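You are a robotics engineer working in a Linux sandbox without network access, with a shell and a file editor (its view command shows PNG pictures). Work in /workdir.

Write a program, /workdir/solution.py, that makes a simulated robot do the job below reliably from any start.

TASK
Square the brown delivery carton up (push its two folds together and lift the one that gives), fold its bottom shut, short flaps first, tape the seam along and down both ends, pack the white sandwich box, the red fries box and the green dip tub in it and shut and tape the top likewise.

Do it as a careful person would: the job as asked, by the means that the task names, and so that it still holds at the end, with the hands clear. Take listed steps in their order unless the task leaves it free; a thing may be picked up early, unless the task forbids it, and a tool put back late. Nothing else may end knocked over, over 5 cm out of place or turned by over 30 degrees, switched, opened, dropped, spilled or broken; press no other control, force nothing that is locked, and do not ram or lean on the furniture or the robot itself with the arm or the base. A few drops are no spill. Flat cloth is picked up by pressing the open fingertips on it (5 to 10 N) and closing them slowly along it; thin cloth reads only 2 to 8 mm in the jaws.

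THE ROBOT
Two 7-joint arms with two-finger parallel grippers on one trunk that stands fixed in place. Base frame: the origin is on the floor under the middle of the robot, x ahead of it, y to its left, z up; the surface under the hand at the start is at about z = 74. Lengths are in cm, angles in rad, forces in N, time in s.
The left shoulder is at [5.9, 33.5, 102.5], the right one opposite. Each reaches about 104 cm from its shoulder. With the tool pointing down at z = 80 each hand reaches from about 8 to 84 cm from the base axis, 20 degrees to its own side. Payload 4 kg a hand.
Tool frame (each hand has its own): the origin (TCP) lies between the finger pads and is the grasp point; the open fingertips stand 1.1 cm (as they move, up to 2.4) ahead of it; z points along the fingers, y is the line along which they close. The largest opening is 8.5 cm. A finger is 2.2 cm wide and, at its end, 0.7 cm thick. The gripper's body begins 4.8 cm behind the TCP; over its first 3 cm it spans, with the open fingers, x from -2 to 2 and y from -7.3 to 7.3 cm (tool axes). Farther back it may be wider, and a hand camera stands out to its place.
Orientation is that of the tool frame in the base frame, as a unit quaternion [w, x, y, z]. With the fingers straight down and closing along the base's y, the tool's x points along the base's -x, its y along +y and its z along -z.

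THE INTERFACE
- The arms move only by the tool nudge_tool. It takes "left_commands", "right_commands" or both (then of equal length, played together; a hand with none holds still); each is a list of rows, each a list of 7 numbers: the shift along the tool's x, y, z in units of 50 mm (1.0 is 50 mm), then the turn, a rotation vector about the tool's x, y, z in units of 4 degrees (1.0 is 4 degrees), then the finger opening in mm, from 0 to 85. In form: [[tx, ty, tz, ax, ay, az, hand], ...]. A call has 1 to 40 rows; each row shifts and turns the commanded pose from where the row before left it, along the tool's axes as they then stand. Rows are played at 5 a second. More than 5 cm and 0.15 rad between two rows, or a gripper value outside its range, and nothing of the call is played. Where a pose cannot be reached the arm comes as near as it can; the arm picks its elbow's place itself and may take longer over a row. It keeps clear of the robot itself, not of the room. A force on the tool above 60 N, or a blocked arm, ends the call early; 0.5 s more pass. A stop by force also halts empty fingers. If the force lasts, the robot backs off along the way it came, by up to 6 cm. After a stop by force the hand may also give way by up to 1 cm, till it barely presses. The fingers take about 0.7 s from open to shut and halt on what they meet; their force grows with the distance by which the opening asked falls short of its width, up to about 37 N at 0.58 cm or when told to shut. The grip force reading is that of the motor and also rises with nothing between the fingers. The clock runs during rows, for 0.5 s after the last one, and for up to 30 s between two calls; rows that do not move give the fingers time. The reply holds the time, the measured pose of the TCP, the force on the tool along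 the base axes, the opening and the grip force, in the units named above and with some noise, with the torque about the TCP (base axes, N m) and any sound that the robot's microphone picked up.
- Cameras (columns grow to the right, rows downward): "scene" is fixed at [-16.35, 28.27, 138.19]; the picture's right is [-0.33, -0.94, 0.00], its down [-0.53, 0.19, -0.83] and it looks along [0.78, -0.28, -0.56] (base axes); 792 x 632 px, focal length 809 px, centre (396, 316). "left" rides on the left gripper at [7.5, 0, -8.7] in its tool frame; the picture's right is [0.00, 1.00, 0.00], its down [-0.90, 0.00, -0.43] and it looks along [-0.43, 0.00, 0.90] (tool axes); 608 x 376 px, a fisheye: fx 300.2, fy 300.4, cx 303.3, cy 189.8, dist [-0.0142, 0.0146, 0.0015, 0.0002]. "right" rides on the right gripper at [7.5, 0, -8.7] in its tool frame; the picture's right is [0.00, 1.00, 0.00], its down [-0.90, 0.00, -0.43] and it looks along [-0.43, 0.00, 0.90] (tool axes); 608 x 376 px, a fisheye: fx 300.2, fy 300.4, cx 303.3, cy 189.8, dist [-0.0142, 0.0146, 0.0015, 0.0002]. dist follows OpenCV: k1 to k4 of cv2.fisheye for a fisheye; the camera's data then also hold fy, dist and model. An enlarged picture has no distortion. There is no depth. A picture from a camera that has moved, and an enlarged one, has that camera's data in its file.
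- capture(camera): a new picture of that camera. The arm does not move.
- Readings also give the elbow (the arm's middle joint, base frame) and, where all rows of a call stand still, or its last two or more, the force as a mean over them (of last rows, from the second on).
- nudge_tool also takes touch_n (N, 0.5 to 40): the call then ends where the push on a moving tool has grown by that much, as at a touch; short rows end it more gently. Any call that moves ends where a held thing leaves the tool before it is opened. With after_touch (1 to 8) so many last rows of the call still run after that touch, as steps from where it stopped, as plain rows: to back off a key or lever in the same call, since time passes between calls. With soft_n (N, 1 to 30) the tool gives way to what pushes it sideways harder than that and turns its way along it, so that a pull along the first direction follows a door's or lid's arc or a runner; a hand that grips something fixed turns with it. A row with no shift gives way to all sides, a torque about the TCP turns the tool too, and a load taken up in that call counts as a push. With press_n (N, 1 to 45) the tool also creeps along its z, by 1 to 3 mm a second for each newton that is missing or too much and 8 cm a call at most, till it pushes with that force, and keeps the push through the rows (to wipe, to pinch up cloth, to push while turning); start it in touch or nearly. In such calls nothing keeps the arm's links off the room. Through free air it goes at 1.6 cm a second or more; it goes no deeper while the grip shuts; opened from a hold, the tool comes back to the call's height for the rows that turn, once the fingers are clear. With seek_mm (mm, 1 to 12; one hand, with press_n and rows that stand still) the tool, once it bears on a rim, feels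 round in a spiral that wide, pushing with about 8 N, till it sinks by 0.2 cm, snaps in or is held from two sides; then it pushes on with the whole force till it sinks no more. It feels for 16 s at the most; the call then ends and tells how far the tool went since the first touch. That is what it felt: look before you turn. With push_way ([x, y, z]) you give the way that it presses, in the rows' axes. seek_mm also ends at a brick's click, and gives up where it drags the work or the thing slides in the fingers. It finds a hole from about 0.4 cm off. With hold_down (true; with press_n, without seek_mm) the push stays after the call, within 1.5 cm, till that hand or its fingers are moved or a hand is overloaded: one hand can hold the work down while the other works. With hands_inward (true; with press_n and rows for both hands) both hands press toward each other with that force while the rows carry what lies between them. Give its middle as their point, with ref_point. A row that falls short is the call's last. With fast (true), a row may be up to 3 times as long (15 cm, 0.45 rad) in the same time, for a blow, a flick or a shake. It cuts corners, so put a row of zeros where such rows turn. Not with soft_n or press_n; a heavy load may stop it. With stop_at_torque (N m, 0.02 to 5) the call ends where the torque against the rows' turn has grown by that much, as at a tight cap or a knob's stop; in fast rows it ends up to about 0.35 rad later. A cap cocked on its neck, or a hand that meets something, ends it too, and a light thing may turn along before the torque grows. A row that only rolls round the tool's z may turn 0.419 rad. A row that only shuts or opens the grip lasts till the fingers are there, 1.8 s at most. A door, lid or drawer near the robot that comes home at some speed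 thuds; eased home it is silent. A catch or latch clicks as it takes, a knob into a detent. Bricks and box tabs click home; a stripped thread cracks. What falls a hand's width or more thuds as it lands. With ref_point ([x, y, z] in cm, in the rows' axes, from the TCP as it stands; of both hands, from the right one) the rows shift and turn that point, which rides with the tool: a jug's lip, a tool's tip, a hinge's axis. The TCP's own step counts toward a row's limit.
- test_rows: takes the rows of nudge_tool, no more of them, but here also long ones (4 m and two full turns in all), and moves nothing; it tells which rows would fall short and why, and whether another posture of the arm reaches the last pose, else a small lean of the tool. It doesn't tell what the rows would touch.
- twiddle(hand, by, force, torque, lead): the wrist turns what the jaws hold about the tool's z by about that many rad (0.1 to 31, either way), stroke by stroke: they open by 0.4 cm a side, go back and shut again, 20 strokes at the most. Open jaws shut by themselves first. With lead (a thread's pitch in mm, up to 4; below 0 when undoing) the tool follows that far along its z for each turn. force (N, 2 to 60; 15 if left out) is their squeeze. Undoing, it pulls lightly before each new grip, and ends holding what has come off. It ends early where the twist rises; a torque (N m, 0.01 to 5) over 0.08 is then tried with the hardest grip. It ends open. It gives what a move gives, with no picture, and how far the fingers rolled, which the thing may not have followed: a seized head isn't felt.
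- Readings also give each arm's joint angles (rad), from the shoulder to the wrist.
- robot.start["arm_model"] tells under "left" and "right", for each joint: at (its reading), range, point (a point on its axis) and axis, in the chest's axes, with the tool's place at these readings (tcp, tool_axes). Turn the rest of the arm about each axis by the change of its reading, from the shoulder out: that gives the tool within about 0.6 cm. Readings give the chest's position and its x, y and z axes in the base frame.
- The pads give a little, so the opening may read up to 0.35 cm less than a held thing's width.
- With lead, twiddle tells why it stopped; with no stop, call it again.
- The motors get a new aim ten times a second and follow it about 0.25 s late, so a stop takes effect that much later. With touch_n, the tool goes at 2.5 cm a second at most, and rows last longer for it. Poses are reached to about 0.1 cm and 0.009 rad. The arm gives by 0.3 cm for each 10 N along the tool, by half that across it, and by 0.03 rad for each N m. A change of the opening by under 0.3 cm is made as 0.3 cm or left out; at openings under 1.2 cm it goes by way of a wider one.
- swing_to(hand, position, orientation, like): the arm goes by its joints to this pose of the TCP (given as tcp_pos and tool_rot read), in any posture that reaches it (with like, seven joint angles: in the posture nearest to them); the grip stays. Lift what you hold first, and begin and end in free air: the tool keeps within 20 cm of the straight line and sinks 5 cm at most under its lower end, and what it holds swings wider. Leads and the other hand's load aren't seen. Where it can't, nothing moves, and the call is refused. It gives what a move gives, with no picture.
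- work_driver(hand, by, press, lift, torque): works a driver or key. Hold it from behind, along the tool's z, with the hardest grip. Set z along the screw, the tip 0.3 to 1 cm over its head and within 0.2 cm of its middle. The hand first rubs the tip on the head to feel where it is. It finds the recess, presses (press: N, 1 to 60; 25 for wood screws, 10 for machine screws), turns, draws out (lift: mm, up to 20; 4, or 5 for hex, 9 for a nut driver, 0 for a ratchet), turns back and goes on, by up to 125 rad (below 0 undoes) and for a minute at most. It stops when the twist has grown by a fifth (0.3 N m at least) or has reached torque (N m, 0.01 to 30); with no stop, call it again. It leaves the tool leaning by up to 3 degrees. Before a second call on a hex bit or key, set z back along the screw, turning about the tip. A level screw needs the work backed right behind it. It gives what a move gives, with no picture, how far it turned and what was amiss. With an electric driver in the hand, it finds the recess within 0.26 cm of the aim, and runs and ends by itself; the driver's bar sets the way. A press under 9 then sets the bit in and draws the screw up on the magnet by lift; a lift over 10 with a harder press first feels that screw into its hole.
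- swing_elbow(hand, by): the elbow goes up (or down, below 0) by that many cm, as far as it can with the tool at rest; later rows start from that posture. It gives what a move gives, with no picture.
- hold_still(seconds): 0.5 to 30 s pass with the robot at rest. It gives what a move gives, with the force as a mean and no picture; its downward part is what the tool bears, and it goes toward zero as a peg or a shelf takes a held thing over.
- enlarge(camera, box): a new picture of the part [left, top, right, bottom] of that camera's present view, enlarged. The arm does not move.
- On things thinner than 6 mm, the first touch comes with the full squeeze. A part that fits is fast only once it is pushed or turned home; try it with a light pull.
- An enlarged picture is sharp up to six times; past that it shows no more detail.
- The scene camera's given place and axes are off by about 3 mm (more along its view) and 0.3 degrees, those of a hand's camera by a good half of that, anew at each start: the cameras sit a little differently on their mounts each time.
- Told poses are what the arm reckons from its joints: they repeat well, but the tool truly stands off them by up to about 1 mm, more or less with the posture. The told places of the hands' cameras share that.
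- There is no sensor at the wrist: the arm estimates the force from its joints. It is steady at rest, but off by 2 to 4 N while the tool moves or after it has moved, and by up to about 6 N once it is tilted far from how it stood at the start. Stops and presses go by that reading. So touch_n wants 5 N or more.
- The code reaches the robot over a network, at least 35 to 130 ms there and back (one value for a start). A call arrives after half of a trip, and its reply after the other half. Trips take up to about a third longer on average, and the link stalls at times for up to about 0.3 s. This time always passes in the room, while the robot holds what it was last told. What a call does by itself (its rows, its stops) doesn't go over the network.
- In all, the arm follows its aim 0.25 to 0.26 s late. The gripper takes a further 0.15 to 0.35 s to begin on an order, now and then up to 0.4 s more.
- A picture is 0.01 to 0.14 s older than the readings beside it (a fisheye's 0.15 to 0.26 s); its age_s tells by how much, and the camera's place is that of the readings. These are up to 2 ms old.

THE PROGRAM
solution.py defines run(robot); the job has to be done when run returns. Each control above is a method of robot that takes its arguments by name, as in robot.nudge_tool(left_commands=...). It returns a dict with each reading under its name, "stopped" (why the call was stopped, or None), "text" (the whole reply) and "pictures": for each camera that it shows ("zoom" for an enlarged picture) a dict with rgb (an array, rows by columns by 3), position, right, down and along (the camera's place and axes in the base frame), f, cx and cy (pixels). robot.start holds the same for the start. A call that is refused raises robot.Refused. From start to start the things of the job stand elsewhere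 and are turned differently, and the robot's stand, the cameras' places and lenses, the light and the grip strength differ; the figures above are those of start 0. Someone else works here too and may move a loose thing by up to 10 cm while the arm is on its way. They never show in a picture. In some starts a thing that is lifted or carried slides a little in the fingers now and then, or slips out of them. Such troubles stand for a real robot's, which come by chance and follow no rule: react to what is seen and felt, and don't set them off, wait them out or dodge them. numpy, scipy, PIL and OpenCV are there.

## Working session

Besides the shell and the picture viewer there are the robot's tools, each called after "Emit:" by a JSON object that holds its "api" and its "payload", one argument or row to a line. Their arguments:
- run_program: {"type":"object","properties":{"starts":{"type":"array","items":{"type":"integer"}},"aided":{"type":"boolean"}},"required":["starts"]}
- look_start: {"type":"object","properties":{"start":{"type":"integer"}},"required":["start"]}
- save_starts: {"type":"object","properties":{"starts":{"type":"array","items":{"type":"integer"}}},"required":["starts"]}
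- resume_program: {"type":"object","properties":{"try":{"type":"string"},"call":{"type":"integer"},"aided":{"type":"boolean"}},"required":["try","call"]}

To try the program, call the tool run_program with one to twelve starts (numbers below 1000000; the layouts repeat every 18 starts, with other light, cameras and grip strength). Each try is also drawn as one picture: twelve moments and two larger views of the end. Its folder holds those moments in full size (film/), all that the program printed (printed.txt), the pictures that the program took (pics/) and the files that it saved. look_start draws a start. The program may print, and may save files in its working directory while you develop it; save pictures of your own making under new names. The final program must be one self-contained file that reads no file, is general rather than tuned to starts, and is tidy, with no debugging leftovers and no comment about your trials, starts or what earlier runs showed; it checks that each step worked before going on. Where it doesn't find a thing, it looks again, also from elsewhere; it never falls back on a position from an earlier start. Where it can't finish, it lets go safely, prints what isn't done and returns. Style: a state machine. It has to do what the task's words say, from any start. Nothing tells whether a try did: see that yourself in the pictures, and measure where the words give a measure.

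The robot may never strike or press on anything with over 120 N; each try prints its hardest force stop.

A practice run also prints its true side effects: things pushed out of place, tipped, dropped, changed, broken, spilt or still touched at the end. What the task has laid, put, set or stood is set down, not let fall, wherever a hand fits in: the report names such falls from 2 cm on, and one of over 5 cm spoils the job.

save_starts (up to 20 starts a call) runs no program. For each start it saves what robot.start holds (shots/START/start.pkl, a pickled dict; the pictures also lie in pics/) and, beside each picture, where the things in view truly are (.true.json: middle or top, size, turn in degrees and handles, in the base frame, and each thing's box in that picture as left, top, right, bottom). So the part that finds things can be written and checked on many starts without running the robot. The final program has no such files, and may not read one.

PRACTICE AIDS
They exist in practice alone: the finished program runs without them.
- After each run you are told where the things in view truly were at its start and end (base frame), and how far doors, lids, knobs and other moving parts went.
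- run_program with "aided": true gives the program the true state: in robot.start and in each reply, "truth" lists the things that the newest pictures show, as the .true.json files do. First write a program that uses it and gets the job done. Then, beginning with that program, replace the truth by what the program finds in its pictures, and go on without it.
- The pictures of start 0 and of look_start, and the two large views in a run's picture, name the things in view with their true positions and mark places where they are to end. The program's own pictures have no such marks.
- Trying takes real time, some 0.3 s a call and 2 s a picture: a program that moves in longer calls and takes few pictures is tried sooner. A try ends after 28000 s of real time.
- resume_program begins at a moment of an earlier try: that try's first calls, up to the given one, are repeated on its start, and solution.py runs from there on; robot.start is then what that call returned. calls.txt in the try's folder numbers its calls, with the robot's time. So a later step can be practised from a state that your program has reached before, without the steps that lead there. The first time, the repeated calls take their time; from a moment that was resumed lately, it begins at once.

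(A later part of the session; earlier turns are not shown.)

```bash
cd /workdir && cat src/30_eyes*
```

```text
# ------------------------------------------------------------------------------ models of the things
# A model maps a colour to the convex solids that show it; a solid is an array of points on its edges.

def prism(outline, depth, cuts=3):
    """The solid that a polygon sweeps along a vector."""
    ring = np.concatenate([np.linspace(a, b, cuts, endpoint=False) for a, b in zip(outline, np.roll(outline, -1, 0))])
    return np.concatenate([ring, ring + depth])


def block(length, width, low, high, middle=(0, 0)):
    corners = [vec(middle[0] + i * length / 2, middle[1] + j * width / 2, low) for i, j in ((1, 1), (-1, 1), (-1, -1), (1, -1))]
    return prism(np.array(corners), (high - low) * Z)


def drum(*rims):
    """A round solid from pairs of radius and height."""
    return np.array([vec(r * c, r * s, z) for r, z in rims for c, s in map(cos_sin, range(0, 360, 15))])


@lru_cache(None)
def carton_model(shape):
    c, s = cos_sin(shape.shear)
    top = vec(17 * c, 0, 0.4 + 17 * s)
    folds = [vec(-12.2, 0, -8.7), vec(12.2, 0, -8.7), vec(12.2, 0, -8.7) + top, vec(-12.2, 0, -8.7) + top]
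    near, far = (shape.near, shape.far) if shape.turns == BOTTOM_UP else (shape.far, shape.near)
    upper = (near, shape.short, far, shape.short)
    ends = {-1: upper if shape.turns <= BOTTOM_UP else (90,) * 4, 1: upper if shape.turns == UPRIGHT else (0,) * 4}
    panels = []
    for index, (a, b) in enumerate(zip(folds, folds[1:] + folds[:1])):
        along = unit(b - a)
        inward = np.cross(along, Y)
        rim = HALF_WALL * Y
        panels.append(prism(np.array([a - rim, b - rim, b + rim, a + rim]) - 0.2 * inward, 0.4 * inward, 6))
        for end, angles in ends.items():
            c, s = cos_sin(angles[index])
            reach, normal = FLAP * (c * end * Y + s * inward), c * inward - s * end * Y
            p, q = a + end * rim + 0.5 * along, b + end * rim - 0.5 * along
            panels.append(prism(np.array([p, q, q + reach, p + reach]) - 0.2 * normal, 0.4 * normal, 6))
    stance = Pose(MIDDLE[shape.turns] * Z, rot(X, -90 * shape.turns))
    return {'brown': [stance.point(panel) for panel in panels]}


MODELS = {GUN: {'red': [block(13, 2.2, -1.4, 1.4, (-12.5, -2.8))], 'hub': [drum((3.6, 2.5))],
                'warm': [drum((5.4, -2.4), (5.4, 2.4))]},
          SANDWICH: {'print': [np.vstack([block(12.8, 5.0, 4.3, 4.3), block(9, 5.4, 2.4, 2.6)])]},
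          FRIES: {'red': [block(10.5, 5.4, 0, 4.0)]},
          TUB: {'green': [drum((2.1, 0), (2.6, 3.4), (2.6, 3.8))]}}
# The tape gun with its loose tape, and how it may come to rest: on its back, or on edge in one of three ways.
FALLEN = {'red': MODELS[GUN]['red'],
          'warm': MODELS[GUN]['warm'] + [prism(np.array([vec(4.7, 2.6, -2.4), vec(9.5, -6.6, -2.4), vec(10.5, -7.2, -2.4)]), 4.8 * Z)]}
STANCES = [Pose(GUN_HEIGHT * Z, np.eye(3)),
           *(Pose(height * Z, rot(X, -90) @ rot(Z, pitch)) for height, pitch in ((5.4, -21.5), (5.4, 50), (6, 186.4)))]
# The tape gun on its face, from the handle's end: its white back plate hides most of the roll.
FACE_DOWN = {'red': [block(9, 2.2, -1.9, 0.9, (2, 0))], 'warm': [block(5.6, 2.4, 2.4, 2.4, (16.5, -6.3))],
             'bare': [block(11, 4.5, 2.9, 2.9, (14, -1))]}


# ------------------------------------------------------------------------------------------ seeing

def square(size):
    return np.ones((size, size), np.uint8)


def filled(mask, gap=3):
    """The convex hulls of a mask's patches, taken across small gaps."""
    mask = cv2.morphologyEx(mask.astype(np.uint8), cv2.MORPH_CLOSE, square(gap))
    for outline in cv2.findContours(mask, cv2.RETR_EXTERNAL, cv2.CHAIN_APPROX_SIMPLE)[0]:
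        cv2.fillConvexPoly(mask, cv2.convexHull(outline), 1)
    return mask > 0


def colour_maps(rgb, scale):
    """For each of the things' colours a map, 1 where it shows and -1 where not; scale is in pixels a cm."""
    image = cv2.GaussianBlur(rgb.astype(np.float32), (0, 0), 0.8)
    high, low = image.max(2), image.min(2)
    grey = (high - low < 0.24 * high) & (high > 70) & (high < 245)
    cast = np.median(image[grey] / image[grey].mean(1, keepdims=True), 0) if grey.sum() > 2000 else np.ones(3)
    burnt = np.clip((image - 240) / 12, 0, 1).max(2, keepdims=True)
    r, g, b = np.moveaxis(np.log((image + 6) / (cast + burnt * (1 - cast))), 2, 0)
    redness, yellowness = r - g, g - b
    brown = (yellowness > np.where(g > np.log(252), 0.07, 0.17)) & (redness > -0.04) & (redness < 1.1 * yellowness + 0.05)
    red = (redness > 0.3) & (redness > 2 * yellowness)
    green = (redness < -0.15) & (yellowness > 0.12)
    pinkness = (redness - 0.8 * excess(yellowness)).astype(np.float32)
    paper = cv2.dilate(low, square(7)) > 0.5 * np.percentile(low, 85)
    paper &= cv2.dilate(cv2.morphologyEx(filled(red).astype(np.uint8), cv2.MORPH_OPEN, square(int(2 * scale))), square(9)) == 0
    ink = cv2.morphologyEx(excess(pinkness), cv2.MORPH_TOPHAT, square(9)) * paper * high
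    strokes = (ink > 5) & (cv2.blur(ink, (int(scale),) * 2) > 1.8)
    masks = {'brown': brown, 'warm': brown | red, 'bare': ~(brown | red), 'red': filled(red), 'hub': filled(red),
             'green': filled(green), 'print': filled(strokes, int(1.3 * scale) | 1)}
    return {colour: mask.astype(np.float32) * 2 - 1 for colour, mask in masks.items()}


class View:
    """A picture without lens distortion, and for each colour a map: 1 seen, -1 not there, 0 hidden."""

    def __init__(self, picture, arms):
        axes = np.column_stack([picture['right'], picture['down'], picture['along']])
        self.camera = Pose(np.array(picture['position'], float), axes)
        self.rgb, self.f = np.ascontiguousarray(picture['rgb']), picture['f']
        self.centre, self.weight = np.array([picture['cx'], picture['cy']]) - 0.5, 0.4
        masks = colour_maps(self.rgb, np.clip(0.8 * self.f * max(-axes[2, 2], 0.6) / max(self.camera.p[2] - TABLE - 5, 1), 5, 16))
        if picture.get('model') == 'fisheye':
            lens = np.array([[self.f, 0, self.centre[0]], [0, picture['fy'], self.centre[1]], [0, 0, 1]])
            self.f, self.centre, self.weight = 260, np.array([400.0, 240.0]), 1.0
            plain = np.array([[260, 0, 400], [0, 260, 240], [0, 0, 1.0]])
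            maps = cv2.fisheye.initUndistortRectifyMap(lens, np.array(picture['dist'], float), np.eye(3), plain, (800, 480), cv2.CV_32FC1)
            self.rgb = cv2.remap(self.rgb, *maps, cv2.INTER_LINEAR)
            masks = {colour: cv2.remap(mask, *maps, cv2.INTER_LINEAR) for colour, mask in masks.items()}
        self.size = self.rgb.shape[:2]
        self.robot = self._balls(np.vstack([arms.balls(hand) for hand in HANDS]))
        held = self._balls(np.vstack([placed(arms.load(hand), arms.pose(hand)) for hand in HANDS]))
        self.maps = {colour: np.where(held | self.robot & (mask < 0), 0, mask) for colour, mask in masks.items()}

    def project(self, points):
        """Pixels and depths."""
        local = self.camera.local(points)
        return self.centre + self.f * local[..., :2] / np.maximum(local[..., 2:], 0.1), local[..., 2]

    def sample(self, image, points):
        pixels = self.project(points)[0].astype(np.float32)
        values = cv2.remap(image, pixels.reshape(-1, *pixels.shape[-2:]), None, cv2.INTER_LINEAR)
        return values.reshape(pixels.shape[:-1] + image.shape[2:])

    def outline(self, solids, pose):
        mask = np.zeros(self.size, np.uint8)
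        for solid in solids:
            pixels, depth = self.project(pose.point(solid))
            if np.count_nonzero(depth > 1.5) > 2:
                cv2.fillConvexPoly(mask, cv2.convexHull((16 * pixels[depth > 1.5]).astype(np.int32)), 1, shift=4)
        return mask

    def score(self, model, pose):
        return self.weight * sum(cv2.sumElems(cv2.copyTo(self.maps[colour], self.outline(solids, pose)))[0]
                                 for colour, solids in model.items())

    def _balls(self, balls):
        mask = np.zeros(self.size, np.uint8)
        shell = np.array([unit(vec(*p)) for p in product((-1, 0, 1), repeat=3) if any(p)])
        for centre, radius in zip(balls[:, :3], balls[:, 3]):
            if self.camera.local(centre)[2] > 2 * radius or np.linalg.norm(centre - self.camera.p) > 16:
                mask |= self.outline([1.08 * radius * shell], Pose(centre, np.eye(3)))
        return mask > 0


def refine(views, model, pose, step=2.0, finest=0.06):
    """Slide and turn a model on the table till it covers the most of its colours."""
    def score(trial):
        return sum(view.score(model, trial) for view in views)

    radius = max(np.hypot(solid[:, 0], solid[:, 1]).max() for solids in model.values() for solid in solids)
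    moves = sorted((m for m in product((-1, 0, 1), repeat=3) if 0 < np.abs(m).sum() < 3), key=lambda m: np.abs(m).sum())
    start, best = pose, score(pose)
    for _ in range(200):
        for x, y, turn in moves:
            trial = pose @ Pose(vec(x, y, 0) * step, rot(Z, 80 * turn * step / radius))
            value = score(trial)
            if value > best and np.linalg.norm(trial.p - start.p) < 12:
                best, pose = value, trial
                break
        else:
            step /= 2
            if step < finest:
                break
    return pose, best


def agreement(views, model, pose):
    """Share of the model's outline that has its colours, share of the rim round it that has not, pixels seen."""
    totals = np.zeros((len(model), 4))
    for view, (index, (colour, solids)) in product(views, enumerate(model.items())):
        inner, evidence = view.outline(solids, pose), view.maps[colour]
        rim = cv2.dilate(inner, square(15)) > cv2.dilate(inner, square(7))
        totals[index] += [view.weight * np.count_nonzero(sign * evidence[part] > 0.1) for part in (inner > 0, rim) for sign in (1, -1)]
    hits, misses, spilt, clear = totals.T
    return (hits / (hits + misses + 1)).min(), clear[0] / (spilt[0] + clear[0] + 1), hits[0]


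def search(views, model, middle, radius, yaws, spacing, keep=6):
    """The best few places on a grid round the middle, judged by points inside the model."""
    span = np.arange(-radius, radius + 0.01, spacing)
    grid = middle + np.stack(np.meshgrid(span, span, [0.0]), -1)[:, :, 0]
    rng = np.random.default_rng(0)
    points = {colour: np.concatenate([rng.dirichlet(np.full(len(solid), 2 / len(solid)), 36 // len(solids) + 1) @ solid for solid in solids])
              for colour, solids in model.items()}
    colour, inner = next(iter(points.items()))
    near = np.max([view.sample(view.maps[colour], grid + inner[:, 2].mean() * Z) for view in views], 0)
    places = grid[cv2.dilate(near, square(5)) > 0][:30000]
    if not len(places):
        return []
    scores = np.array([sum(view.sample(view.maps[colour], places[:, None] + inner @ rot(Z, yaw).T).sum(1)
                           for view in views for colour, inner in points.items()) for yaw in yaws])
    found = []
    while len(found) < keep and np.isfinite(scores.max()):
        turn, index = np.unravel_index(scores.argmax(), scores.shape)
        found.append(Pose(places[index], rot(Z, yaws[turn])))
        scores[:, np.linalg.norm(places - places[index], axis=1) < 5] = -np.inf
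    return found


def best_fit(views, model, starts):
    """The fit from any of the starting places that the pictures bear out best."""
    def merit(pose):
        inner, rim, pixels = agreement(views, model, pose)
        return (inner + rim) * min(1, pixels / 150) + 0.03 * np.log(pixels + 1)

    pose = max((refine(views, model, start, 1.0, 0.3)[0] for start in starts), key=merit)
    return refine(views, model, pose, 0.4)[0]


class Eyes:
    """Finds the things in the three cameras' pictures."""

    def __init__(self, robot, arms):
        self.robot, self.arms = robot, arms
        self.views, self.taken = {}, None

    def look(self):
        """The views of the moment. A camera behind the tape gun shows nothing else."""
        if self.taken is not self.arms.reading:
            self.views, self.taken = {}, self.arms.reading
        cameras = [name for name in ('scene', *HANDS) if self.arms.carrying.get(name) != GUN]
        for name in cameras:
            if name not in self.views:
                self.views[name] = View(self.robot.capture(camera=name)['pictures'][name], self.arms)
        return [self.views[name] for name in cameras]

    def find(self, model, middle, radius, yaws, spacing, guess=None, least=0.68):
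        """Where a model fits in all pictures or at least in one, or None; a guess that fits well saves the search."""
        views = self.look()
        if guess:
            pose = best_fit(views, model, [guess])
            inner, rim, pixels = agreement(views, model, pose)
            if inner > 0.85 and rim > 0.8 and pixels > 1000:
                return pose
        starts = search(views, model, middle, radius, yaws, spacing) + [guess] * bool(guess)
        if starts:
            pose = best_fit(views, model, starts)
            for witnesses in (views, *([view] for view in views)):
                inner, rim, pixels = agreement(witnesses, model, pose)
                if inner > least and rim > 0.65 and pixels > 150:
                    return pose
        return None

    def survey(self):
        """All the things that are in view."""
        middle, found = vec(65, -10, TABLE), {}
        found[CARTON] = self.find(carton_model(Shape(LYING, FLAT)), middle, 45, np.arange(-150, 10, 10), 2.5)
        found[GUN] = self.find(MODELS[GUN], middle + GUN_HEIGHT * Z, 70, np.arange(-80, 120, 10), 1.2)
        found[FRIES] = self.find(MODELS[FRIES], middle + BOARD * Z, 70, np.arange(0, 180, 20), 1.2)
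        if found[FRIES]:
            found[TUB] = self.find(MODELS[TUB], found[FRIES].p, 20, [0], 1.2)
            found[SANDWICH] = self.find(MODELS[SANDWICH], found[FRIES].p, 16, np.arange(0, 180, 20), 1.2)
        return {name: pose for name, pose in found.items() if pose}

    def table_edge(self, flat):
        """The table's near edge, as a pose whose y leads onto the table."""
        views = self.look()
        brightness = [np.log(cv2.GaussianBlur(view.rgb.max(2).astype(np.float32), (0, 0), 1) + 8) for view in views]
        depths = np.arange(-32, -9, 0.25)
        strip = np.stack(np.meshgrid(np.arange(-40.0, 40), depths, [0.0]), -1)[:, :, 0]
        options = []
        for turn in range(-24, 25):
            frame, steps = flat @ Pose(0 * X, rot(Z, turn)), 0
            for view, image in zip(views, brightness):
                seen = np.abs(view.sample(view.maps['brown'], frame.point(strip))) > 0.99
                values = view.sample(image, frame.point(strip))
                steps = steps + (np.clip(values[6:] - values[:-6], -0.4, 0.6) * seen[6:] * seen[:-6]).sum(1)
            steps = np.convolve(steps, np.ones(5), 'same')
            options.append((steps.max(), frame @ Pose(depths[steps.argmax() + 3] * Y, np.eye(3))))
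        return max(options, key=lambda option: option[0])[1]

    def carton(self, guess, shape):
        return self.find(carton_model(shape), guess.p, 14, guess.yaw + np.arange(-30, 31, 10), 2.0, guess)

    def likeliest(self, box, shapes):
        views = self.look()
        fits = {shape: refine(views, carton_model(shape), box, 2.0, 0.1) for shape in shapes}
        shape = max(shapes, key=lambda shape: fits[shape][1])
        return shape, fits[shape][0]

    def taped(self, box, deck):
        """Whether a strip that is more orange than the card runs along the seam and down both ends."""
        stations = [(-HALF_LENGTH, -3), (-HALF_LENGTH, -1.5), *((x, 0) for x in range(-10, 11, 4)), (HALF_LENGTH, -1.5), (HALF_LENGTH, -3)]
        points = np.array([[vec(x, y, deck + z) for y in (-1.2, 1.2, -4.5, 4.5)] for x, z in stations])
        seen = np.zeros(len(stations), bool)
        for view, side in zip(self.look()[1:], (-1, 1)):
            image = np.log(cv2.GaussianBlur(view.rgb.astype(np.float32), (0, 0), 2) + 6)
            colours = view.sample(image, box.point(points))
            excess_red = colours[..., :1] - colours[..., 1:]
            contrast = excess_red[:, :2].mean(1) - excess_red[:, 2:].mean(1)
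            seen |= (side * points[:, 0, 0] > -HALF_LENGTH) & (contrast > (0.04, 0.1)).any(1)
        return seen.all()

    def gun(self, guess):
        return self.find(MODELS[GUN], guess.p, 30, np.arange(0, 360, 10), 1.0, guess._replace(R=rot(Z, guess.yaw)))

    def fallen_gun(self, guess):
        """The gun in the stance that fits best, or else on its face."""
        best, seen = 0, None
        for stance in STANCES:
            model = {colour: [stance.point(solid) for solid in solids] for colour, solids in FALLEN.items()}
            place = self.find(model, vec(*guess.p[:2], TABLE), 40, np.arange(0, 360, 10), 1.0, least=0.55)
            score = sum(view.score(model, place) for view in self.look()) if place else 0
            if score > best:
                best, seen = score, place @ stance
        return seen or self.overturned_gun(guess)

    def overturned_gun(self, guess):
        seen = self.find(FACE_DOWN, guess.p, 40, np.arange(0, 360, 10), 1.0)
        return seen and seen @ Pose(0 * X, rot(X, 180)) @ Pose(-GUN_END, np.eye(3))

    def food(self, name, guess):
        if name != TUB:
            return self.find(MODELS[name], guess.p, 22, guess.yaw + np.arange(-90, 90, 15), 1.0, guess)
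        seen = self.find(MODELS[TUB], guess.p, 22, [0], 1.0, guess)
        return seen and seen._replace(R=guess.R)
```

```bash
cd /workdir && cat src/50_job.py | head -330
```

```text
# --------------------------------------------------------------------------------------------- job

class Roller:
    """The tape gun's roller on one face of the carton. A spot is its x, the gun's lean and its height over the top."""

    def __init__(self, job, spot, push):
        self.job, self.spot, self.push = job, spot, push
        self.unloaded = job.arms.force('right')
        self.land()

    def load(self):
        return (self.unloaded - self.job.arms.force('right')) @ self.job.box.R @ self.push

    def overloaded(self):
        return self.load() > 14 or self.job.arms.width('right') > HANDLE + 0.12

    def land(self):
        """Go on toward the card till tape is heard to come off, or the roller bears on it."""
        for _ in range(14):
            self.job.lead(step=0.5, hold=2, right=self.job.roller(self.spot))
            if self.load() > 8 or self.overloaded():
                return
            self.spot = self.spot + 0.25 * self.push
            if 'rip' in self.job.arms.heard:
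                return
        raise Trouble('the roller does not meet the carton')

    def roll(self, *strokes):
        """Roll on by strokes, pressing just so hard that tape comes off in each."""
        for stroke in strokes:
            self.job.lead(step=0.6, hold=2, right=self.job.roller(self.spot, self.spot + stroke))
            self.spot = self.spot + stroke
            if self.overloaded():
                self.spot = self.spot - 0.2 * self.push
            elif 'rip' not in self.job.arms.heard:
                self.spot = self.spot + 0.25 * self.push
                self.land()

    def lift(self, *offsets, to):
        """Leave the face and go round the corner."""
        self.job.lead(step=0.7, turn=5, hold=2, right=self.job.roller(*(self.spot + offset for offset in offsets), to))


class Job:
    """The state machine. Each state does one step, checks it and returns the next state."""

    ATTEMPTS, STEPS = 5, 100     # at the most: of one step, and in all
    COURSE = [(23, -10, -TAIL), (13, -32, -TAIL), (11, 8, 1), (-12, 28, 1), (-13, 58, -TAIL)]     # of the roller, in short

    def __init__(self, robot):
        self.robot = robot
        self.arms = Arms(robot, self.clearance)
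        self.eyes = Eyes(robot, self.arms)
        self.box, self.shape = None, Shape(LYING, shear=FLAT)
        self.bench = self.work = self.gun = self.gun_home = None
        self.food, self.packed = {}, {}     # places outside the carton and in it
        self.rolled, self.taped = False, set()
        self.setbacks = Counter()

    def run(self, state):
        for step in count():
            if not state:
                return
            if step == self.STEPS:
                state = self.give_up
            try:
                state = state()
            except (Trouble, self.robot.Refused) as trouble:
                print(f'{state.__name__}: {trouble}')
                state = self.recover(state, trouble)

    def recover(self, state, trouble):
        """Get clear of everything; then try the step again, or give up."""
        step = state.__name__, self.shape.turns, len(self.food)
        self.setbacks[step] += 1
        if isinstance(trouble, Slip) and trouble.thing == GUN:
            self.gun = Pose.on_table(*trouble.place.p[:2], self.gun.yaw, GUN_HEIGHT)
        elif isinstance(trouble, Slip):
            self.food[trouble.thing] = Pose.on_table(*trouble.place.p[:2], trouble.place.yaw)
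        try:
            self.back_off()
        except (Trouble, self.robot.Refused) as more:
            print(f'back_off: {more}')
        if state == self.give_up:
            return None
        if self.setbacks[step] >= self.ATTEMPTS:
            return self.give_up
        if state in (self.fetch_gun, self.tape, self.return_gun, self.push_gun, self.overturn_gun):
            return self.return_gun if self.arms.carrying['right'] else self.locate_gun
        if state in (self.check_square, self.draw_in, self.turn) and self.shape.turns == LYING:
            return self.square if state == self.check_square else self.check_square
        if state == self.inspect:
            return self.inspect if self.rolled else self.fetch_gun
        return self.locate_food if isinstance(trouble, Slip) else state

    # ------------------------------------------------------------------------------------- helpers

    @property
    def deck(self):
        return MIDDLE[self.shape.turns] + 5.3

    def room(self, points):
        """How far points are from the carton and from the leaflet."""
        corners = np.vstack(carton_model(self.shape)['brown'])
        beyond = np.abs(self.box.local(points) - (corners.max(0) + corners.min(0)) / 2) - np.ptp(corners, axis=0) / 2
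        carton = np.linalg.norm(excess(beyond), axis=1) + np.minimum(beyond.max(1), 0)
        return np.minimum(carton, self.bench.leaflet(points))

    def clearance(self, points):
        """The same, and from what lies low on the table or hangs high over it."""
        height = points[:, 2] - TABLE
        return np.minimum.reduce([self.room(points) if self.bench else height - 27, height - 5, 78 - height])

    def lead(self, **order):
        """Arms.move with the ways given in the carton's axes."""
        for hand in set(HANDS) & set(order):
            order[hand] = [self.box @ pose for pose in listed(order[hand])]
        return self.arms.move(**order)

    def rise(self, *hands, height):
        """Lift hands that are lower to that height over the table."""
        aims = {hand: self.arms.aim[hand] for hand in hands if self.arms.aim[hand].p[2] < TABLE + height}
        if aims:
            self.arms.move(**{hand: [within_reach(hand, aim.moved(share * (TABLE + height - aim.p[2]) * Z), REACH - 1)
                                     for share in (0.5, 1)] for hand, aim in aims.items()})

    def back_off(self):
        arms = self.arms
        arms.settle(*HANDS)
        if self.gun_upright():
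            self.rise('right', height=self.deck + 23)
            self.lead(right=self.roller((20, 0, 5)))
        for hand in HANDS:
            if not arms.carrying[hand] and arms.aim[hand].p[2] < TABLE + self.deck + 13:
                arms.set_fingers(hand, min(85, 10 * arms.width(hand) + 10))
                arms.shift(step=1, **{hand: -2.5 * arms.aim[hand].R[:, 2] + Z})
        self.rise(*(hand for hand in HANDS if arms.carrying[hand] != GUN), height=self.deck + 14)

    def close_in(self, name, place, find, ways, near=2.0):
        """Go to the start of the ways that suit a thing's place and look, till it is seen in that place."""
        for attempt in range(6):
            hovering = {hand: [within_reach(hand, way[0], REACH), *way[1:]] for hand, way in ways(place).items()}
            self.arms.travel(**hovering)
            seen = find(place)
            if seen and place.gap(seen)[0] < near and place.gap(seen)[1] < 4 * near:
                return seen
            place = seen or self.look_around(name, place, find, list(hovering))
            if name == CARTON:
                self.box = place
        raise Trouble(f'the {name} does not stay in one place')

    def look_around(self, name, place, find, hands):
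        """Look for a thing again from higher up and from other sides."""
        for offset in (vec(-8, 0, 0), vec(-4, 9, 0), vec(-4, -9, 0)):
            self.arms.travel(**{hand: overlooking(hand, place.p + offset - 16 * SIDE[hand] * (len(hands) - 1) * Y) for hand in hands})
            seen = find(place)
            if seen:
                return seen
        raise Trouble(f'the {name} is not to be seen')

    def find_carton(self, near=2.0, **ways):
        """Go to the start of ways given in the carton's axes and see where it stands."""
        self.box = self.close_in(CARTON, self.box, lambda guess: self.eyes.carton(guess, self.shape),
                                 lambda box: {hand: [box @ pose for pose in listed(way)] for hand, way in ways.items()}, near)

    def watch(self):
        """Turn both hands' cameras on the carton."""
        self.arms.travel(**{hand: within_reach(hand, self.box @ watching(hand, self.deck)) for hand in HANDS})

    def looks_like(self, *shapes):
        """Take on the likeliest of the shapes and tell if it is the first."""
        self.shape, self.box = self.eyes.likeliest(self.box, shapes)
        return self.shape == shapes[0]

    # ------------------------------------------------------------------------- finding and squaring

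    def survey(self):
        found = self.eyes.survey()
        for places in ([(55, 22), (72, -40)], [(62, 10), (60, -52)], [(45, 34), (62, -18)], None):
            missing = [name for name in (CARTON, GUN, *SIZE) if name not in found]
            if not missing:
                break
            if places is None:
                raise Trouble('not found: ' + ', '.join(missing))
            self.arms.travel(**{hand: overlooking(hand, place) for hand, place in zip(HANDS, places)})
            found = {**found, **self.eyes.survey()}
        self.box, self.gun = found.pop(CARTON), found.pop(GUN)
        self.food = {name: found[name] for name in SIZE}
        self.bench = Bench(self.box, self.eyes.table_edge(self.box), self.gun, self.food)
        return self.square

    def make_room(self):
        """Slide the flat to the right, for the left hand to fit in between it and the food."""
        tip = at_fold(-1, -10, 2.5, 12)
        self.find_carton(left=[tip.moved(8 * Z), tip])
        before = self.box
        self.lead(step=1.5, left=tip)
        self.lead(step=0.2, touch=7, left=tip.moved(-2.4 * Z))
        self.arms.shift(step=0.5, left=3.5 * before.R[:, 0])
        self.find_carton(near=5, left=tip.moved(vec(2, 0, 8)))
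        if before.local(self.box.p)[0] < 1:
            raise Trouble('the flat does not slide')
        return self.square

    def square(self):
        """Push the folds together, lift the right one, and work the creases till the walls stay square."""
        arms = self.arms
        self.looks_like(*(Shape(LYING, shear) for shear in (FLAT, 15, 30, 45, 60, 75, 90)))
        start = self.shape.shear
        if crowded(self.box, self.food):
            return self.make_room

        def slid(flat, angle):
            """The carton's place at an angle of its walls: it slides away from the food as they rise."""
            return flat.moved(np.interp(angle, [max(start, 25), 120], [0, self.bench.squaring_shift(flat, self.food)]) * flat.R[:, 0])

        def hands(flat, angles, gap=0.0, height=0.0):
            (lean, low), high = fold_posture(flat), wall_tilt(slid(flat, 135))
            ways = {'left': [], 'right': []}
            for angle in angles:
                tips = (at_folds(angle, lean, np.interp(angle, [30, 90], [low, high]), gap) if angle <= 90 else
                        at_walls(angle, high, np.interp(angle, [90, 105, 135], [17, 16.6, 15.8])))
                for hand, tip in zip(HANDS, tips):
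                    ways[hand].append(slid(flat, angle) @ tip.moved(height * Z))
            return ways

        def ahead(flat):
            hovers, ways = hands(flat, [start], 1.5, 10), hands(flat, [start, 90, 135])
            return {hand: hovers[hand] + ways[hand] for hand in HANDS}

        flat = self.box = self.close_in(CARTON, self.box, lambda guess: self.eyes.carton(guess, self.shape), ahead)
        arms.move(step=2, **hands(flat, [start], 1.5, 2.5))
        arms.move(step=1.2, hold=1, **hands(flat, [start], 1.5))
        arms.move(step=0.3, **hands(flat, [start]))
        for angles in ((15, 20), (25, 30), (35, 40), (45, 50), range(55, 91, 5), (91, 95, 100, 105), (110, 115, 120), (125, 130, 135)):
            if angles[-1] > start:
                arms.move(step=0.7, **hands(flat, [angle for angle in angles if angle > start]))
                self.box = slid(flat, angles[-1])
                if arms.squeeze(flat) > 32:
                    raise Trouble('the folds do not give')
        self.shape = Shape(LYING)
        arms.wait(10)
        self.lead(step=1, right=leaning(slid(flat, 135))[::-1])
        return self.check_square

    def check_square(self):
        self.watch()
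        if not self.looks_like(*(Shape(LYING, shear) for shear in (90, 60, 30, FLAT))):
            raise Trouble('the carton does not stay square')
        self.work = self.bench.work_place(BOTTOM_UP, self.food)
        return self.draw_in if overreach(self.box) else self.turn

    def draw_in(self):
        """Lean the carton to the end of its hinges and push it to the left, into the right hand's reach."""
        way, goal = leaning(self.box), self.box.moved(-(overreach(self.box) + 3.5) * self.box.R[:, 0])
        self.arms.travel(left=within_reach('left', goal @ watching('left', self.deck)), right=[self.box @ pose for pose in way])
        self.lead(step=1, right=way)
        self.box = goal
        self.lead(step=0.8, right=way[::-1])
        return self.check_square

    # ------------------------------------------------------------------------------------- turning

    def turn(self):
        """Give the carton a quarter turn away from the robot, on its way to the work place."""
        before = self.shape
        self.carry(self.box.toward(self.work, 0.5) if before.turns == BOTTOM_UP else self.work, 90)
        if not self.looks_like(Shape(before.turns + 1), before):
            raise Trouble('the carton has not turned')
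        return {BOTTOM_UP: self.fold_short, ON_ITS_SIDE: self.turn, UPRIGHT: self.pack}[self.shape.turns]

    def carry(self, goal, angle):
        """Take the carton between both hands and set it down at the goal, turned by 0 or 90 degrees."""
        turns = self.shape.turns
        heights = MIDDLE[turns], MIDDLE[turns + angle // 90]
        offset = {ON_ITS_SIDE: -2 * Y, UPRIGHT: 2 * Z}.get(turns, 0 * Z)

        def hands(box, *stages):
            """Both ways through stages of share of the way, lift and gap."""
            tilts = [least_tilt(place, lambda tilt: pivot((height + 4) * Z, tilt, 3)) for place, height in zip((box, goal), heights)]
            ways = {'left': [], 'right': []}
            for share, lift, gap in stages:
                c, s = cos_sin(share * angle)
                middle = (heights[0] * c + heights[1] * s + lift) * Z + rot(X, -share * angle) @ offset
                place = box.toward(goal, share)
                ways['left'].append(place @ turner(middle, 15 + angle * (0.5 - share), gap))
                ways['right'].append(place @ pivot(middle, tilts[0] + share * (tilts[1] - tilts[0]), gap))
            return ways

        def go(*stages, **order):
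            self.arms.move(**hands(self.box, *stages), **order)

        aloft = [(share, 1.2 if angle else 2, -0.5) for share in np.linspace(0, 1, 13)]
        self.box = self.close_in(CARTON, self.box, lambda guess: self.eyes.carton(guess, self.shape),
                                 lambda box: hands(box, (0, 4, 5), *aloft[::3], (1, 4, 5)))
        go((0, 0, 2), step=2)
        go((0, 0, -0.5), step=0.4, hold=3)
        if self.arms.spread(self.box) < 0.2:
            go((0, 0, 4), step=1)
            raise Trouble('the hands do not feel the carton')
        go(*aloft, step=1, turn=4)
        go((1, 0.1, -0.5), step=0.3, hold=2)
        go((1, 0.1, 1), step=0.4)
        go((1, 0.1, 4), (1, 4, 5), step=2, hold=1)
        self.box = goal

    def put_right(self):
        """Carry the carton back to the work place if it has left it. Tells whether it had."""
        distance, angle = self.box.gap(self.work)
        if distance > 4 or angle > 12:
            self.carry(self.work, 0)
            return True
        return False

    # ------------------------------------------------------------------------------------- folding

    def fold_short(self):
        """Press both short flaps in past level, so that they stay nearly flat."""
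        deck, deepest = self.deck, 130 if self.shape.turns == BOTTOM_UP else 120

        def flaps(angles, shift=0 * X):
            return {hand: [at_short_flap(SIDE[hand], deck, angle).moved(shift * vec(SIDE[hand], 1, 1)) for angle in angles]
                    for hand in HANDS}

        hovers = flaps([-20], vec(2, 0, 5))
        self.find_carton(**{hand: hovers[hand] + way for hand, way in flaps([0, 60, deepest]).items()})
        if self.put_right():
            return self.fold_short
        self.lead(step=2, **flaps([-20]))
        self.lead(step=1, **flaps(range(-10, deepest + 1, 10)))
```

```bash
cd /workdir && cat src/50_job.py | tail -n +331
```

```text
        self.arms.wait(10)
        self.lead(step=1.2, **flaps(range(deepest - 10, 49, -10)))
        self.lead(step=2, **{hand: way + hovers[hand] for hand, way in flaps([20], 2 * Z).items()})
        self.watch()
        if not self.looks_like(self.shape._replace(short=77), self.shape._replace(short=20)):
            raise Trouble('the short flaps do not stay down')
        return self.fold_long

    def fold_long(self):
        """Crease the next long flap over the short ones, which the right hand holds down for the first."""
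        arms, deck = self.arms, self.deck
        side, name = (-1, 'near') if self.shape.near < 30 else (1, 'far')
        rest = getattr(self.shape, name)

        def flap(angles, grip=0, back=0.0):
            return [at_long_flap(side, deck, angle, grip, back) for angle in angles]

        holder = [on_short_flaps(deck, height) for height in (12, 3, -1.5)] if side < 0 else watching('right', deck)
        self.find_carton(left=flap([rest], 40, 7) + flap([rest, 75]), right=holder)
        if self.put_right():
            return self.fold_long
        self.lead(step=2, left=flap([rest], 40, 7) + flap([rest], 40))
        arms.set_fingers('left', 0)
        if not 0.1 < arms.width('left') < 0.9:
            raise Trouble(f'the fingers missed the {name} flap')
        if side < 0:
            self.lead(step=1.5, hold=2, right=holder)
        self.lead(left=flap(range(rest + 5, 46, 5)))
        if side < 0:
            self.lead(step=2, right=[holder[0], holder[0].moved(12 * X)])
        self.lead(left=flap(range(50, 76, 5)))
        arms.wait(8)
        self.lead(left=flap(range(70, 39, -5)))
        arms.set_fingers('left', 30)
        self.lead(hold=1, left=flap([40], 40, 7))
        if not self.looks_like(self.shape._replace(**{name: 38}), self.shape._replace(**{name: 5})):
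            raise Trouble(f'the {name} flap has sprung back')
        return self.fold_long if self.shape.far < 30 else self.fetch_gun

    # -------------------------------------------------------------------------------------- taping

    def fetch_gun(self):
        arms = self.arms

        def way(gun):
            skew = gun_skew(gun)
            grip = (gun @ gun_grip(skew)).opened(55 + 0.4 * abs(skew))
            upright = [self.box @ taping(x, self.deck + z, lean) @ gun_grip() for x, lean, z in self.COURSE]
            lifted = within_reach('right', grip.moved(3 * Z), LADEN)
            return {'right': [grip.moved(7 * Z), grip] + upending(lifted, upright[0], self.room) + upright}

        if not self.rolled:
            arms.travel(left=[self.box @ pose for pose in holding(self.deck)])
        self.gun = self.close_in(GUN, self.gun, self.eyes.gun, way)
        self.gun_home = self.gun_home or self.gun
        self.take_handle(way(self.gun)['right'][1])
        arms.carrying['right'], arms.held['right'] = GUN, gun_grip()
        arms.move(step=0.7, right=[within_reach('right', arms.aim['right'].moved(lift * Z), LADEN) for lift in (1, 3)])
        return self.return_gun if self.rolled else self.tape

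    def lower(self, hand, tool, name):
        """Bring a hand down beside or round a thing, feeling for anything in its way."""
        if self.arms.move(step=0.5, hold=1, touch=7, **{hand: [over(tool, 5), tool]}):
            raise Trouble(f'the fingers do not get down beside the {name}')

    def take_handle(self, tool):
        self.lower('right', tool, GUN)
        self.arms.set_fingers('right', 0)
        if abs(self.arms.width('right') - HANDLE) > 0.25:
            self.arms.set_fingers('right', 70)
            raise Trouble('the fingers missed the handle')

    def locate_gun(self):
        """See how the gun lies. One that has fallen may have to be tipped over, turned round or turned over."""
        self.gun = self.look_around(GUN, self.gun, self.eyes.fallen_gun, ['right'])
        if on_edge(self.gun) or gun_turn(self.gun, self.room):
            return self.push_gun
        return self.fetch_gun if face_up(self.gun) else self.overturn_gun

    def push_gun(self):
        """Tip the gun onto its back, or push its handle round toward the hand."""
        way = toppling(self.gun) if on_edge(self.gun) else turning(self.gun, np.clip(gun_turn(self.gun, self.room), -90, 90))
        self.arms.travel(right=[within_reach('right', way[0].moved(9 * Z), REACH), *way])
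        self.lower('right', way[0], GUN)
        self.arms.move(step=0.5, hold=2, touch=15, right=way)
        self.rise('right', height=18)
        return self.locate_gun

    def overturn_gun(self):
        """Stand the gun on its nose by a grip that lets it swivel, roll it half round and lay it on its back."""
        def way(gun):
            up, down = overturning(gun)
            return {'right': [up[0].moved(9 * Z).opened(55), *up, *down]}

        arms = self.arms
        self.gun = self.close_in(GUN, self.gun, self.eyes.overturned_gun, way)
        up, down = overturning(self.gun)
        self.take_handle(up[0])
        arms.set_fingers('right', 10 * HANDLE - 3)
        arms.move(step=1, turn=6, right=up + down[:1])
        arms.move(step=0.5, hold=1, touch=15, right=down)
        self.release('right')
        self.rise('right', height=14)
        return self.locate_gun

    def gun_upright(self):
        return self.arms.carrying['right'] == GUN and (self.arms.aim['right'] @ self.arms.held['right'].inverse()).R[2, 2] < 0.5

    def roller(self, *spots):
        """The tool's poses for spots of the gun's roller: its x, the gun's lean, its height over the carton's top."""
        return [taping(x, self.deck + z, lean) @ self.arms.held['right'] for x, lean, z in spots]

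    def tape(self):
        """Hold the long flaps shut and roll the tape up the right end, along the seam and down the left end."""
        arms, deck = self.arms, self.deck
        arms.move(right=upending(arms.aim['right'], self.box @ self.roller(self.COURSE[0])[0], self.room))
        self.find_carton(left=holding(deck))
        self.lead(step=2, left=[on_long_flaps(deck, 12), on_long_flaps(deck, 7)])
        self.lead(step=1, left=on_long_flaps(deck, 0))
        self.lead(step=0.4, hold=3, left=on_long_flaps(deck, -2.2))

        self.lead(step=1.5, hold=2, right=self.roller((19, -32, -TAIL), (15.5, -32, -TAIL)))
        roller = Roller(self, vec(14.5, -32, -TAIL), -X)
        roller.roll(*[(0, 0, TAIL / 2 - 0.1)] * 2)
        roller.lift((1.5, 7, 0.4), (1.5, 22, 2.8), to=(11.4, 8, 2.6))
        roller = Roller(self, vec(11.4, 8, 2), -Z)
        roller.roll(*[(-2.8, 0, 0)] * 3)
        self.lead(step=0.7, left=on_long_flaps(deck, 2, 85))
        self.lead(left=[on_long_flaps(deck, 3, 0).moved(-3 * X), beside_seam(deck, 3)])
        self.lead(step=0.5, hold=3, left=[beside_seam(deck, 0), beside_seam(deck, -1.5)])
        roller.roll(*[(-3, 4, 0)] * 5)
        roller.lift((-0.4, 2, 1.3), (-3, 12, 1.1), to=(-15.2, 58, -1))
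        roller = Roller(self, vec(-14.5, 58, -1), X)
        roller.roll(*[(0, 0, 0.5 - TAIL / 2)] * 2)
        self.cut_tape(roller.spot)

        self.shape, self.rolled = Shape(self.shape.turns, short=90, near=90, far=90), True
        self.lead(step=1, left=beside_seam(deck, 4))
        self.lead(left=beside_seam(deck, 8).moved(-10 * X))
        return self.return_gun

    def cut_tape(self, spot):
        """Lean the blade onto the tape, then take the gun back over the carton."""
        for lean in (49, 45, 41, 37, 33):
            self.lead(turn=2, hold=2, right=self.roller((spot[0], lean, spot[2])))
            if self.arms.heard.endswith('snap'):
                break
        self.lead(step=0.7, right=self.roller((-16.5, lean, spot[2])))
        self.lead(right=self.roller((-17, 24, 4), (20, 0, 5)))

    def return_gun(self):
        arms = self.arms
        self.gun = gun_rest(self.gun_home)
        if self.gun_upright():
            lifted = within_reach('right', (self.gun @ gun_grip()).moved(4 * Z), LADEN)
            arms.move(right=upending(lifted, self.box @ self.roller(self.COURSE[0])[0], self.room)[::-1])
        self.set_down('right', self.gun, 4)
        if not self.eyes.gun(self.gun):
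            raise Trouble('the tape gun is not lying in its place')
        return self.inspect

    def inspect(self):
        """See that the flaps are shut and that the tape runs along the seam and down both ends."""
        self.watch()
        turns = self.shape.turns
        shut = self.looks_like(Shape(turns, short=90, near=90, far=90), Shape(turns, short=77, near=38, far=38))
        self.rolled = False
        if not shut or not self.eyes.taped(self.box, self.deck):
            raise Trouble('the tape does not cover the seam and both ends')
        self.taped.add(turns)
        if turns == UPRIGHT:
            return self.finish
        far = not all(choose_grip('right', name, self.food, self.box) for name in self.food)
        self.work = self.bench.work_place(UPRIGHT, self.food, far)
        return self.turn

    # ------------------------------------------------------------------------------------- packing

    def pack(self):
        """Put the next piece of food in; the left hand passes on what the right cannot reach."""
        arms, name = self.arms, next(iter(self.food))
        self.put_back()
        self.put_right()
        if not choose_grip('right', name, self.food, self.box):
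            self.pass_on(name)
        self.park('left')
        self.pick('right', name, 22, lambda held: self.box @ berths(name, held, self.packed)[0])
        lowered, final = (berth @ arms.held['right'] for berth in berths(name, arms.held['right'], self.packed))
        self.find_carton(right=[lowered.moved(21 * Z), lowered])
        self.lead(step=1.5, right=[lowered.moved(21 * Z), lowered.moved(7 * Z)])
        if not self.lead(step=0.5, touch=8, right=lowered.moved(0.5 * Z)):
            self.lead(step=0.4, hold=2, right=[final.moved(0.5 * Z), final])
        place = arms.pose('right') @ arms.held['right'].inverse()
        if place.p[2] - TABLE + SIZE[name][2] > self.deck - 0.5:
            raise Trouble(f'the {name} does not go in')
        self.release('right')
        self.food[name] = Pose.on_table(*place.p[:2], place.yaw, place.p[2] - TABLE)
        arms.move(step=2, hold=1, right=arms.aim['right'].moved((TABLE + 22 - place.p[2]) * Z))
        return self.locate_food

    def locate_food(self):
        """See whether the piece of food that was held last lies in the carton, or where else."""
        name = next(iter(self.food))
        guess, find = self.food[name], lambda place: self.eyes.food(name, place)
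        hand = min(HANDS, key=lambda hand: self.arms.pose(hand).gap(guess)[0])
        seen = self.food[name] = find(guess) or self.look_around(name, guess, find, [hand])
        if outside(self.box.local(seen.p), HALF_LENGTH, HALF_WIDTH) < -1.5:
            self.packed[name] = self.box.inverse() @ self.food.pop(name)
        elif self.bench.off_board(seen.p) < 0:
            self.food[name] = Pose.on_table(*seen.p[:2], seen.yaw, BOARD)
        return self.pack if self.food else self.fold_short

    def park(self, hand):
        self.arms.travel(**{hand: parked(hand)})

    def pass_on(self, name):
        def spot(held):
            turns = range(0, 360, 15 if name == TUB else 180)
            return min((self.bench.spot(self.box) @ Pose(0 * X, rot(Z, turn)) for turn in turns),
                       key=lambda place: awkwardness('left', place @ held, self.box))

        self.arms.travel(right=within_reach('right', self.box @ watching('right', self.deck)))
        self.pick('left', name, 8, spot)
        place = spot(self.arms.held['left'])
        self.set_down('left', place)
        self.food[name] = place

    def pick(self, hand, name, lift, goal):
        """Take a piece of food and lift it, in a posture that suits the place to which a grip takes it."""
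        arms = self.arms

        def grip(place):
            self.food[name] = place
            choice = choose_grip(hand, name, self.food, self.box)
            if not choice:
                raise Trouble(f'the {hand} hand does not reach the {name}')
            return choice

        def way(place):
            turned, held = grip(place)
            aloft = [within_reach(hand, (end @ held).moved(lift * Z)) for end in (turned, goal(held))]
            return {hand: [over(turned @ held, 8).opened(78), turned @ held, *aloft, goal(held) @ held]}

        self.food[name], held = grip(self.close_in(name, self.food[name], lambda guess: self.eyes.food(name, guess), way))
        tool = self.food[name] @ held
        arms.travel(**{hand: [over(tool, 5), *way(self.food[name])[hand][1:]]})
        self.lower(hand, tool, name)
        if not arms.grasp(hand, SIZE[name][1], 5):
            arms.set_fingers(hand, 78)
            raise Trouble(f'the fingers missed the {name}')
        arms.carrying[hand], arms.held[hand] = name, held
        arms.shift(step=0.7, **{hand: 2 * Z})
        self.rise(hand, height=tool.p[2] - TABLE + lift)

    def set_down(self, hand, place, height=7):
        """Put what a hand carries at the place and lift the hand off it."""
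        arms = self.arms
        tool, reach = place @ arms.held[hand], LADEN if arms.carrying[hand] == GUN else REACH
        arms.travel(**{hand: [within_reach(hand, tool.moved(height * Z), reach), tool]})
        arms.move(step=1.2, **{hand: within_reach(hand, tool.moved(3 * Z), reach)})
        arms.move(step=0.5, hold=2, touch=12, **{hand: [tool.moved(0.8 * Z), tool.moved(0.4 * Z), tool]})
        self.release(hand)
        tool = arms.aim[hand]
        arms.move(step=1.5, hold=1, **{hand: [over(tool, 3), within_reach(hand, over(tool, 7), REACH)]})

    def put_back(self):
        """Set down what the hands hold where it came from."""
        for hand, thing in self.arms.carrying.items():
            if thing:
                self.set_down(hand, gun_rest(self.gun_home) if thing == GUN else self.food[thing])

    def release(self, hand):
        self.arms.carrying[hand] = None
        self.arms.set_fingers(hand, max(50, 10 * self.arms.width(hand) + 8))

    # -------------------------------------------------------------------------------------- ending

    def finish(self):
        self.arms.travel(**{hand: parked(hand) for hand in HANDS})
        print('The carton is packed and taped.')

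    def give_up(self):
        """Set down what the hands hold and tell what is left to do."""
        steps = {'squaring the carton': self.work, 'taping its bottom': BOTTOM_UP in self.taped,
                 'packing it': self.bench and not self.food, 'taping its top': UPRIGHT in self.taped}
        print('Not done: ' + (', '.join(step for step, done in steps.items() if not done) or 'tidying up'))
        self.put_back()


def run(robot):
    job = Job(robot)
    job.run(job.survey)
```

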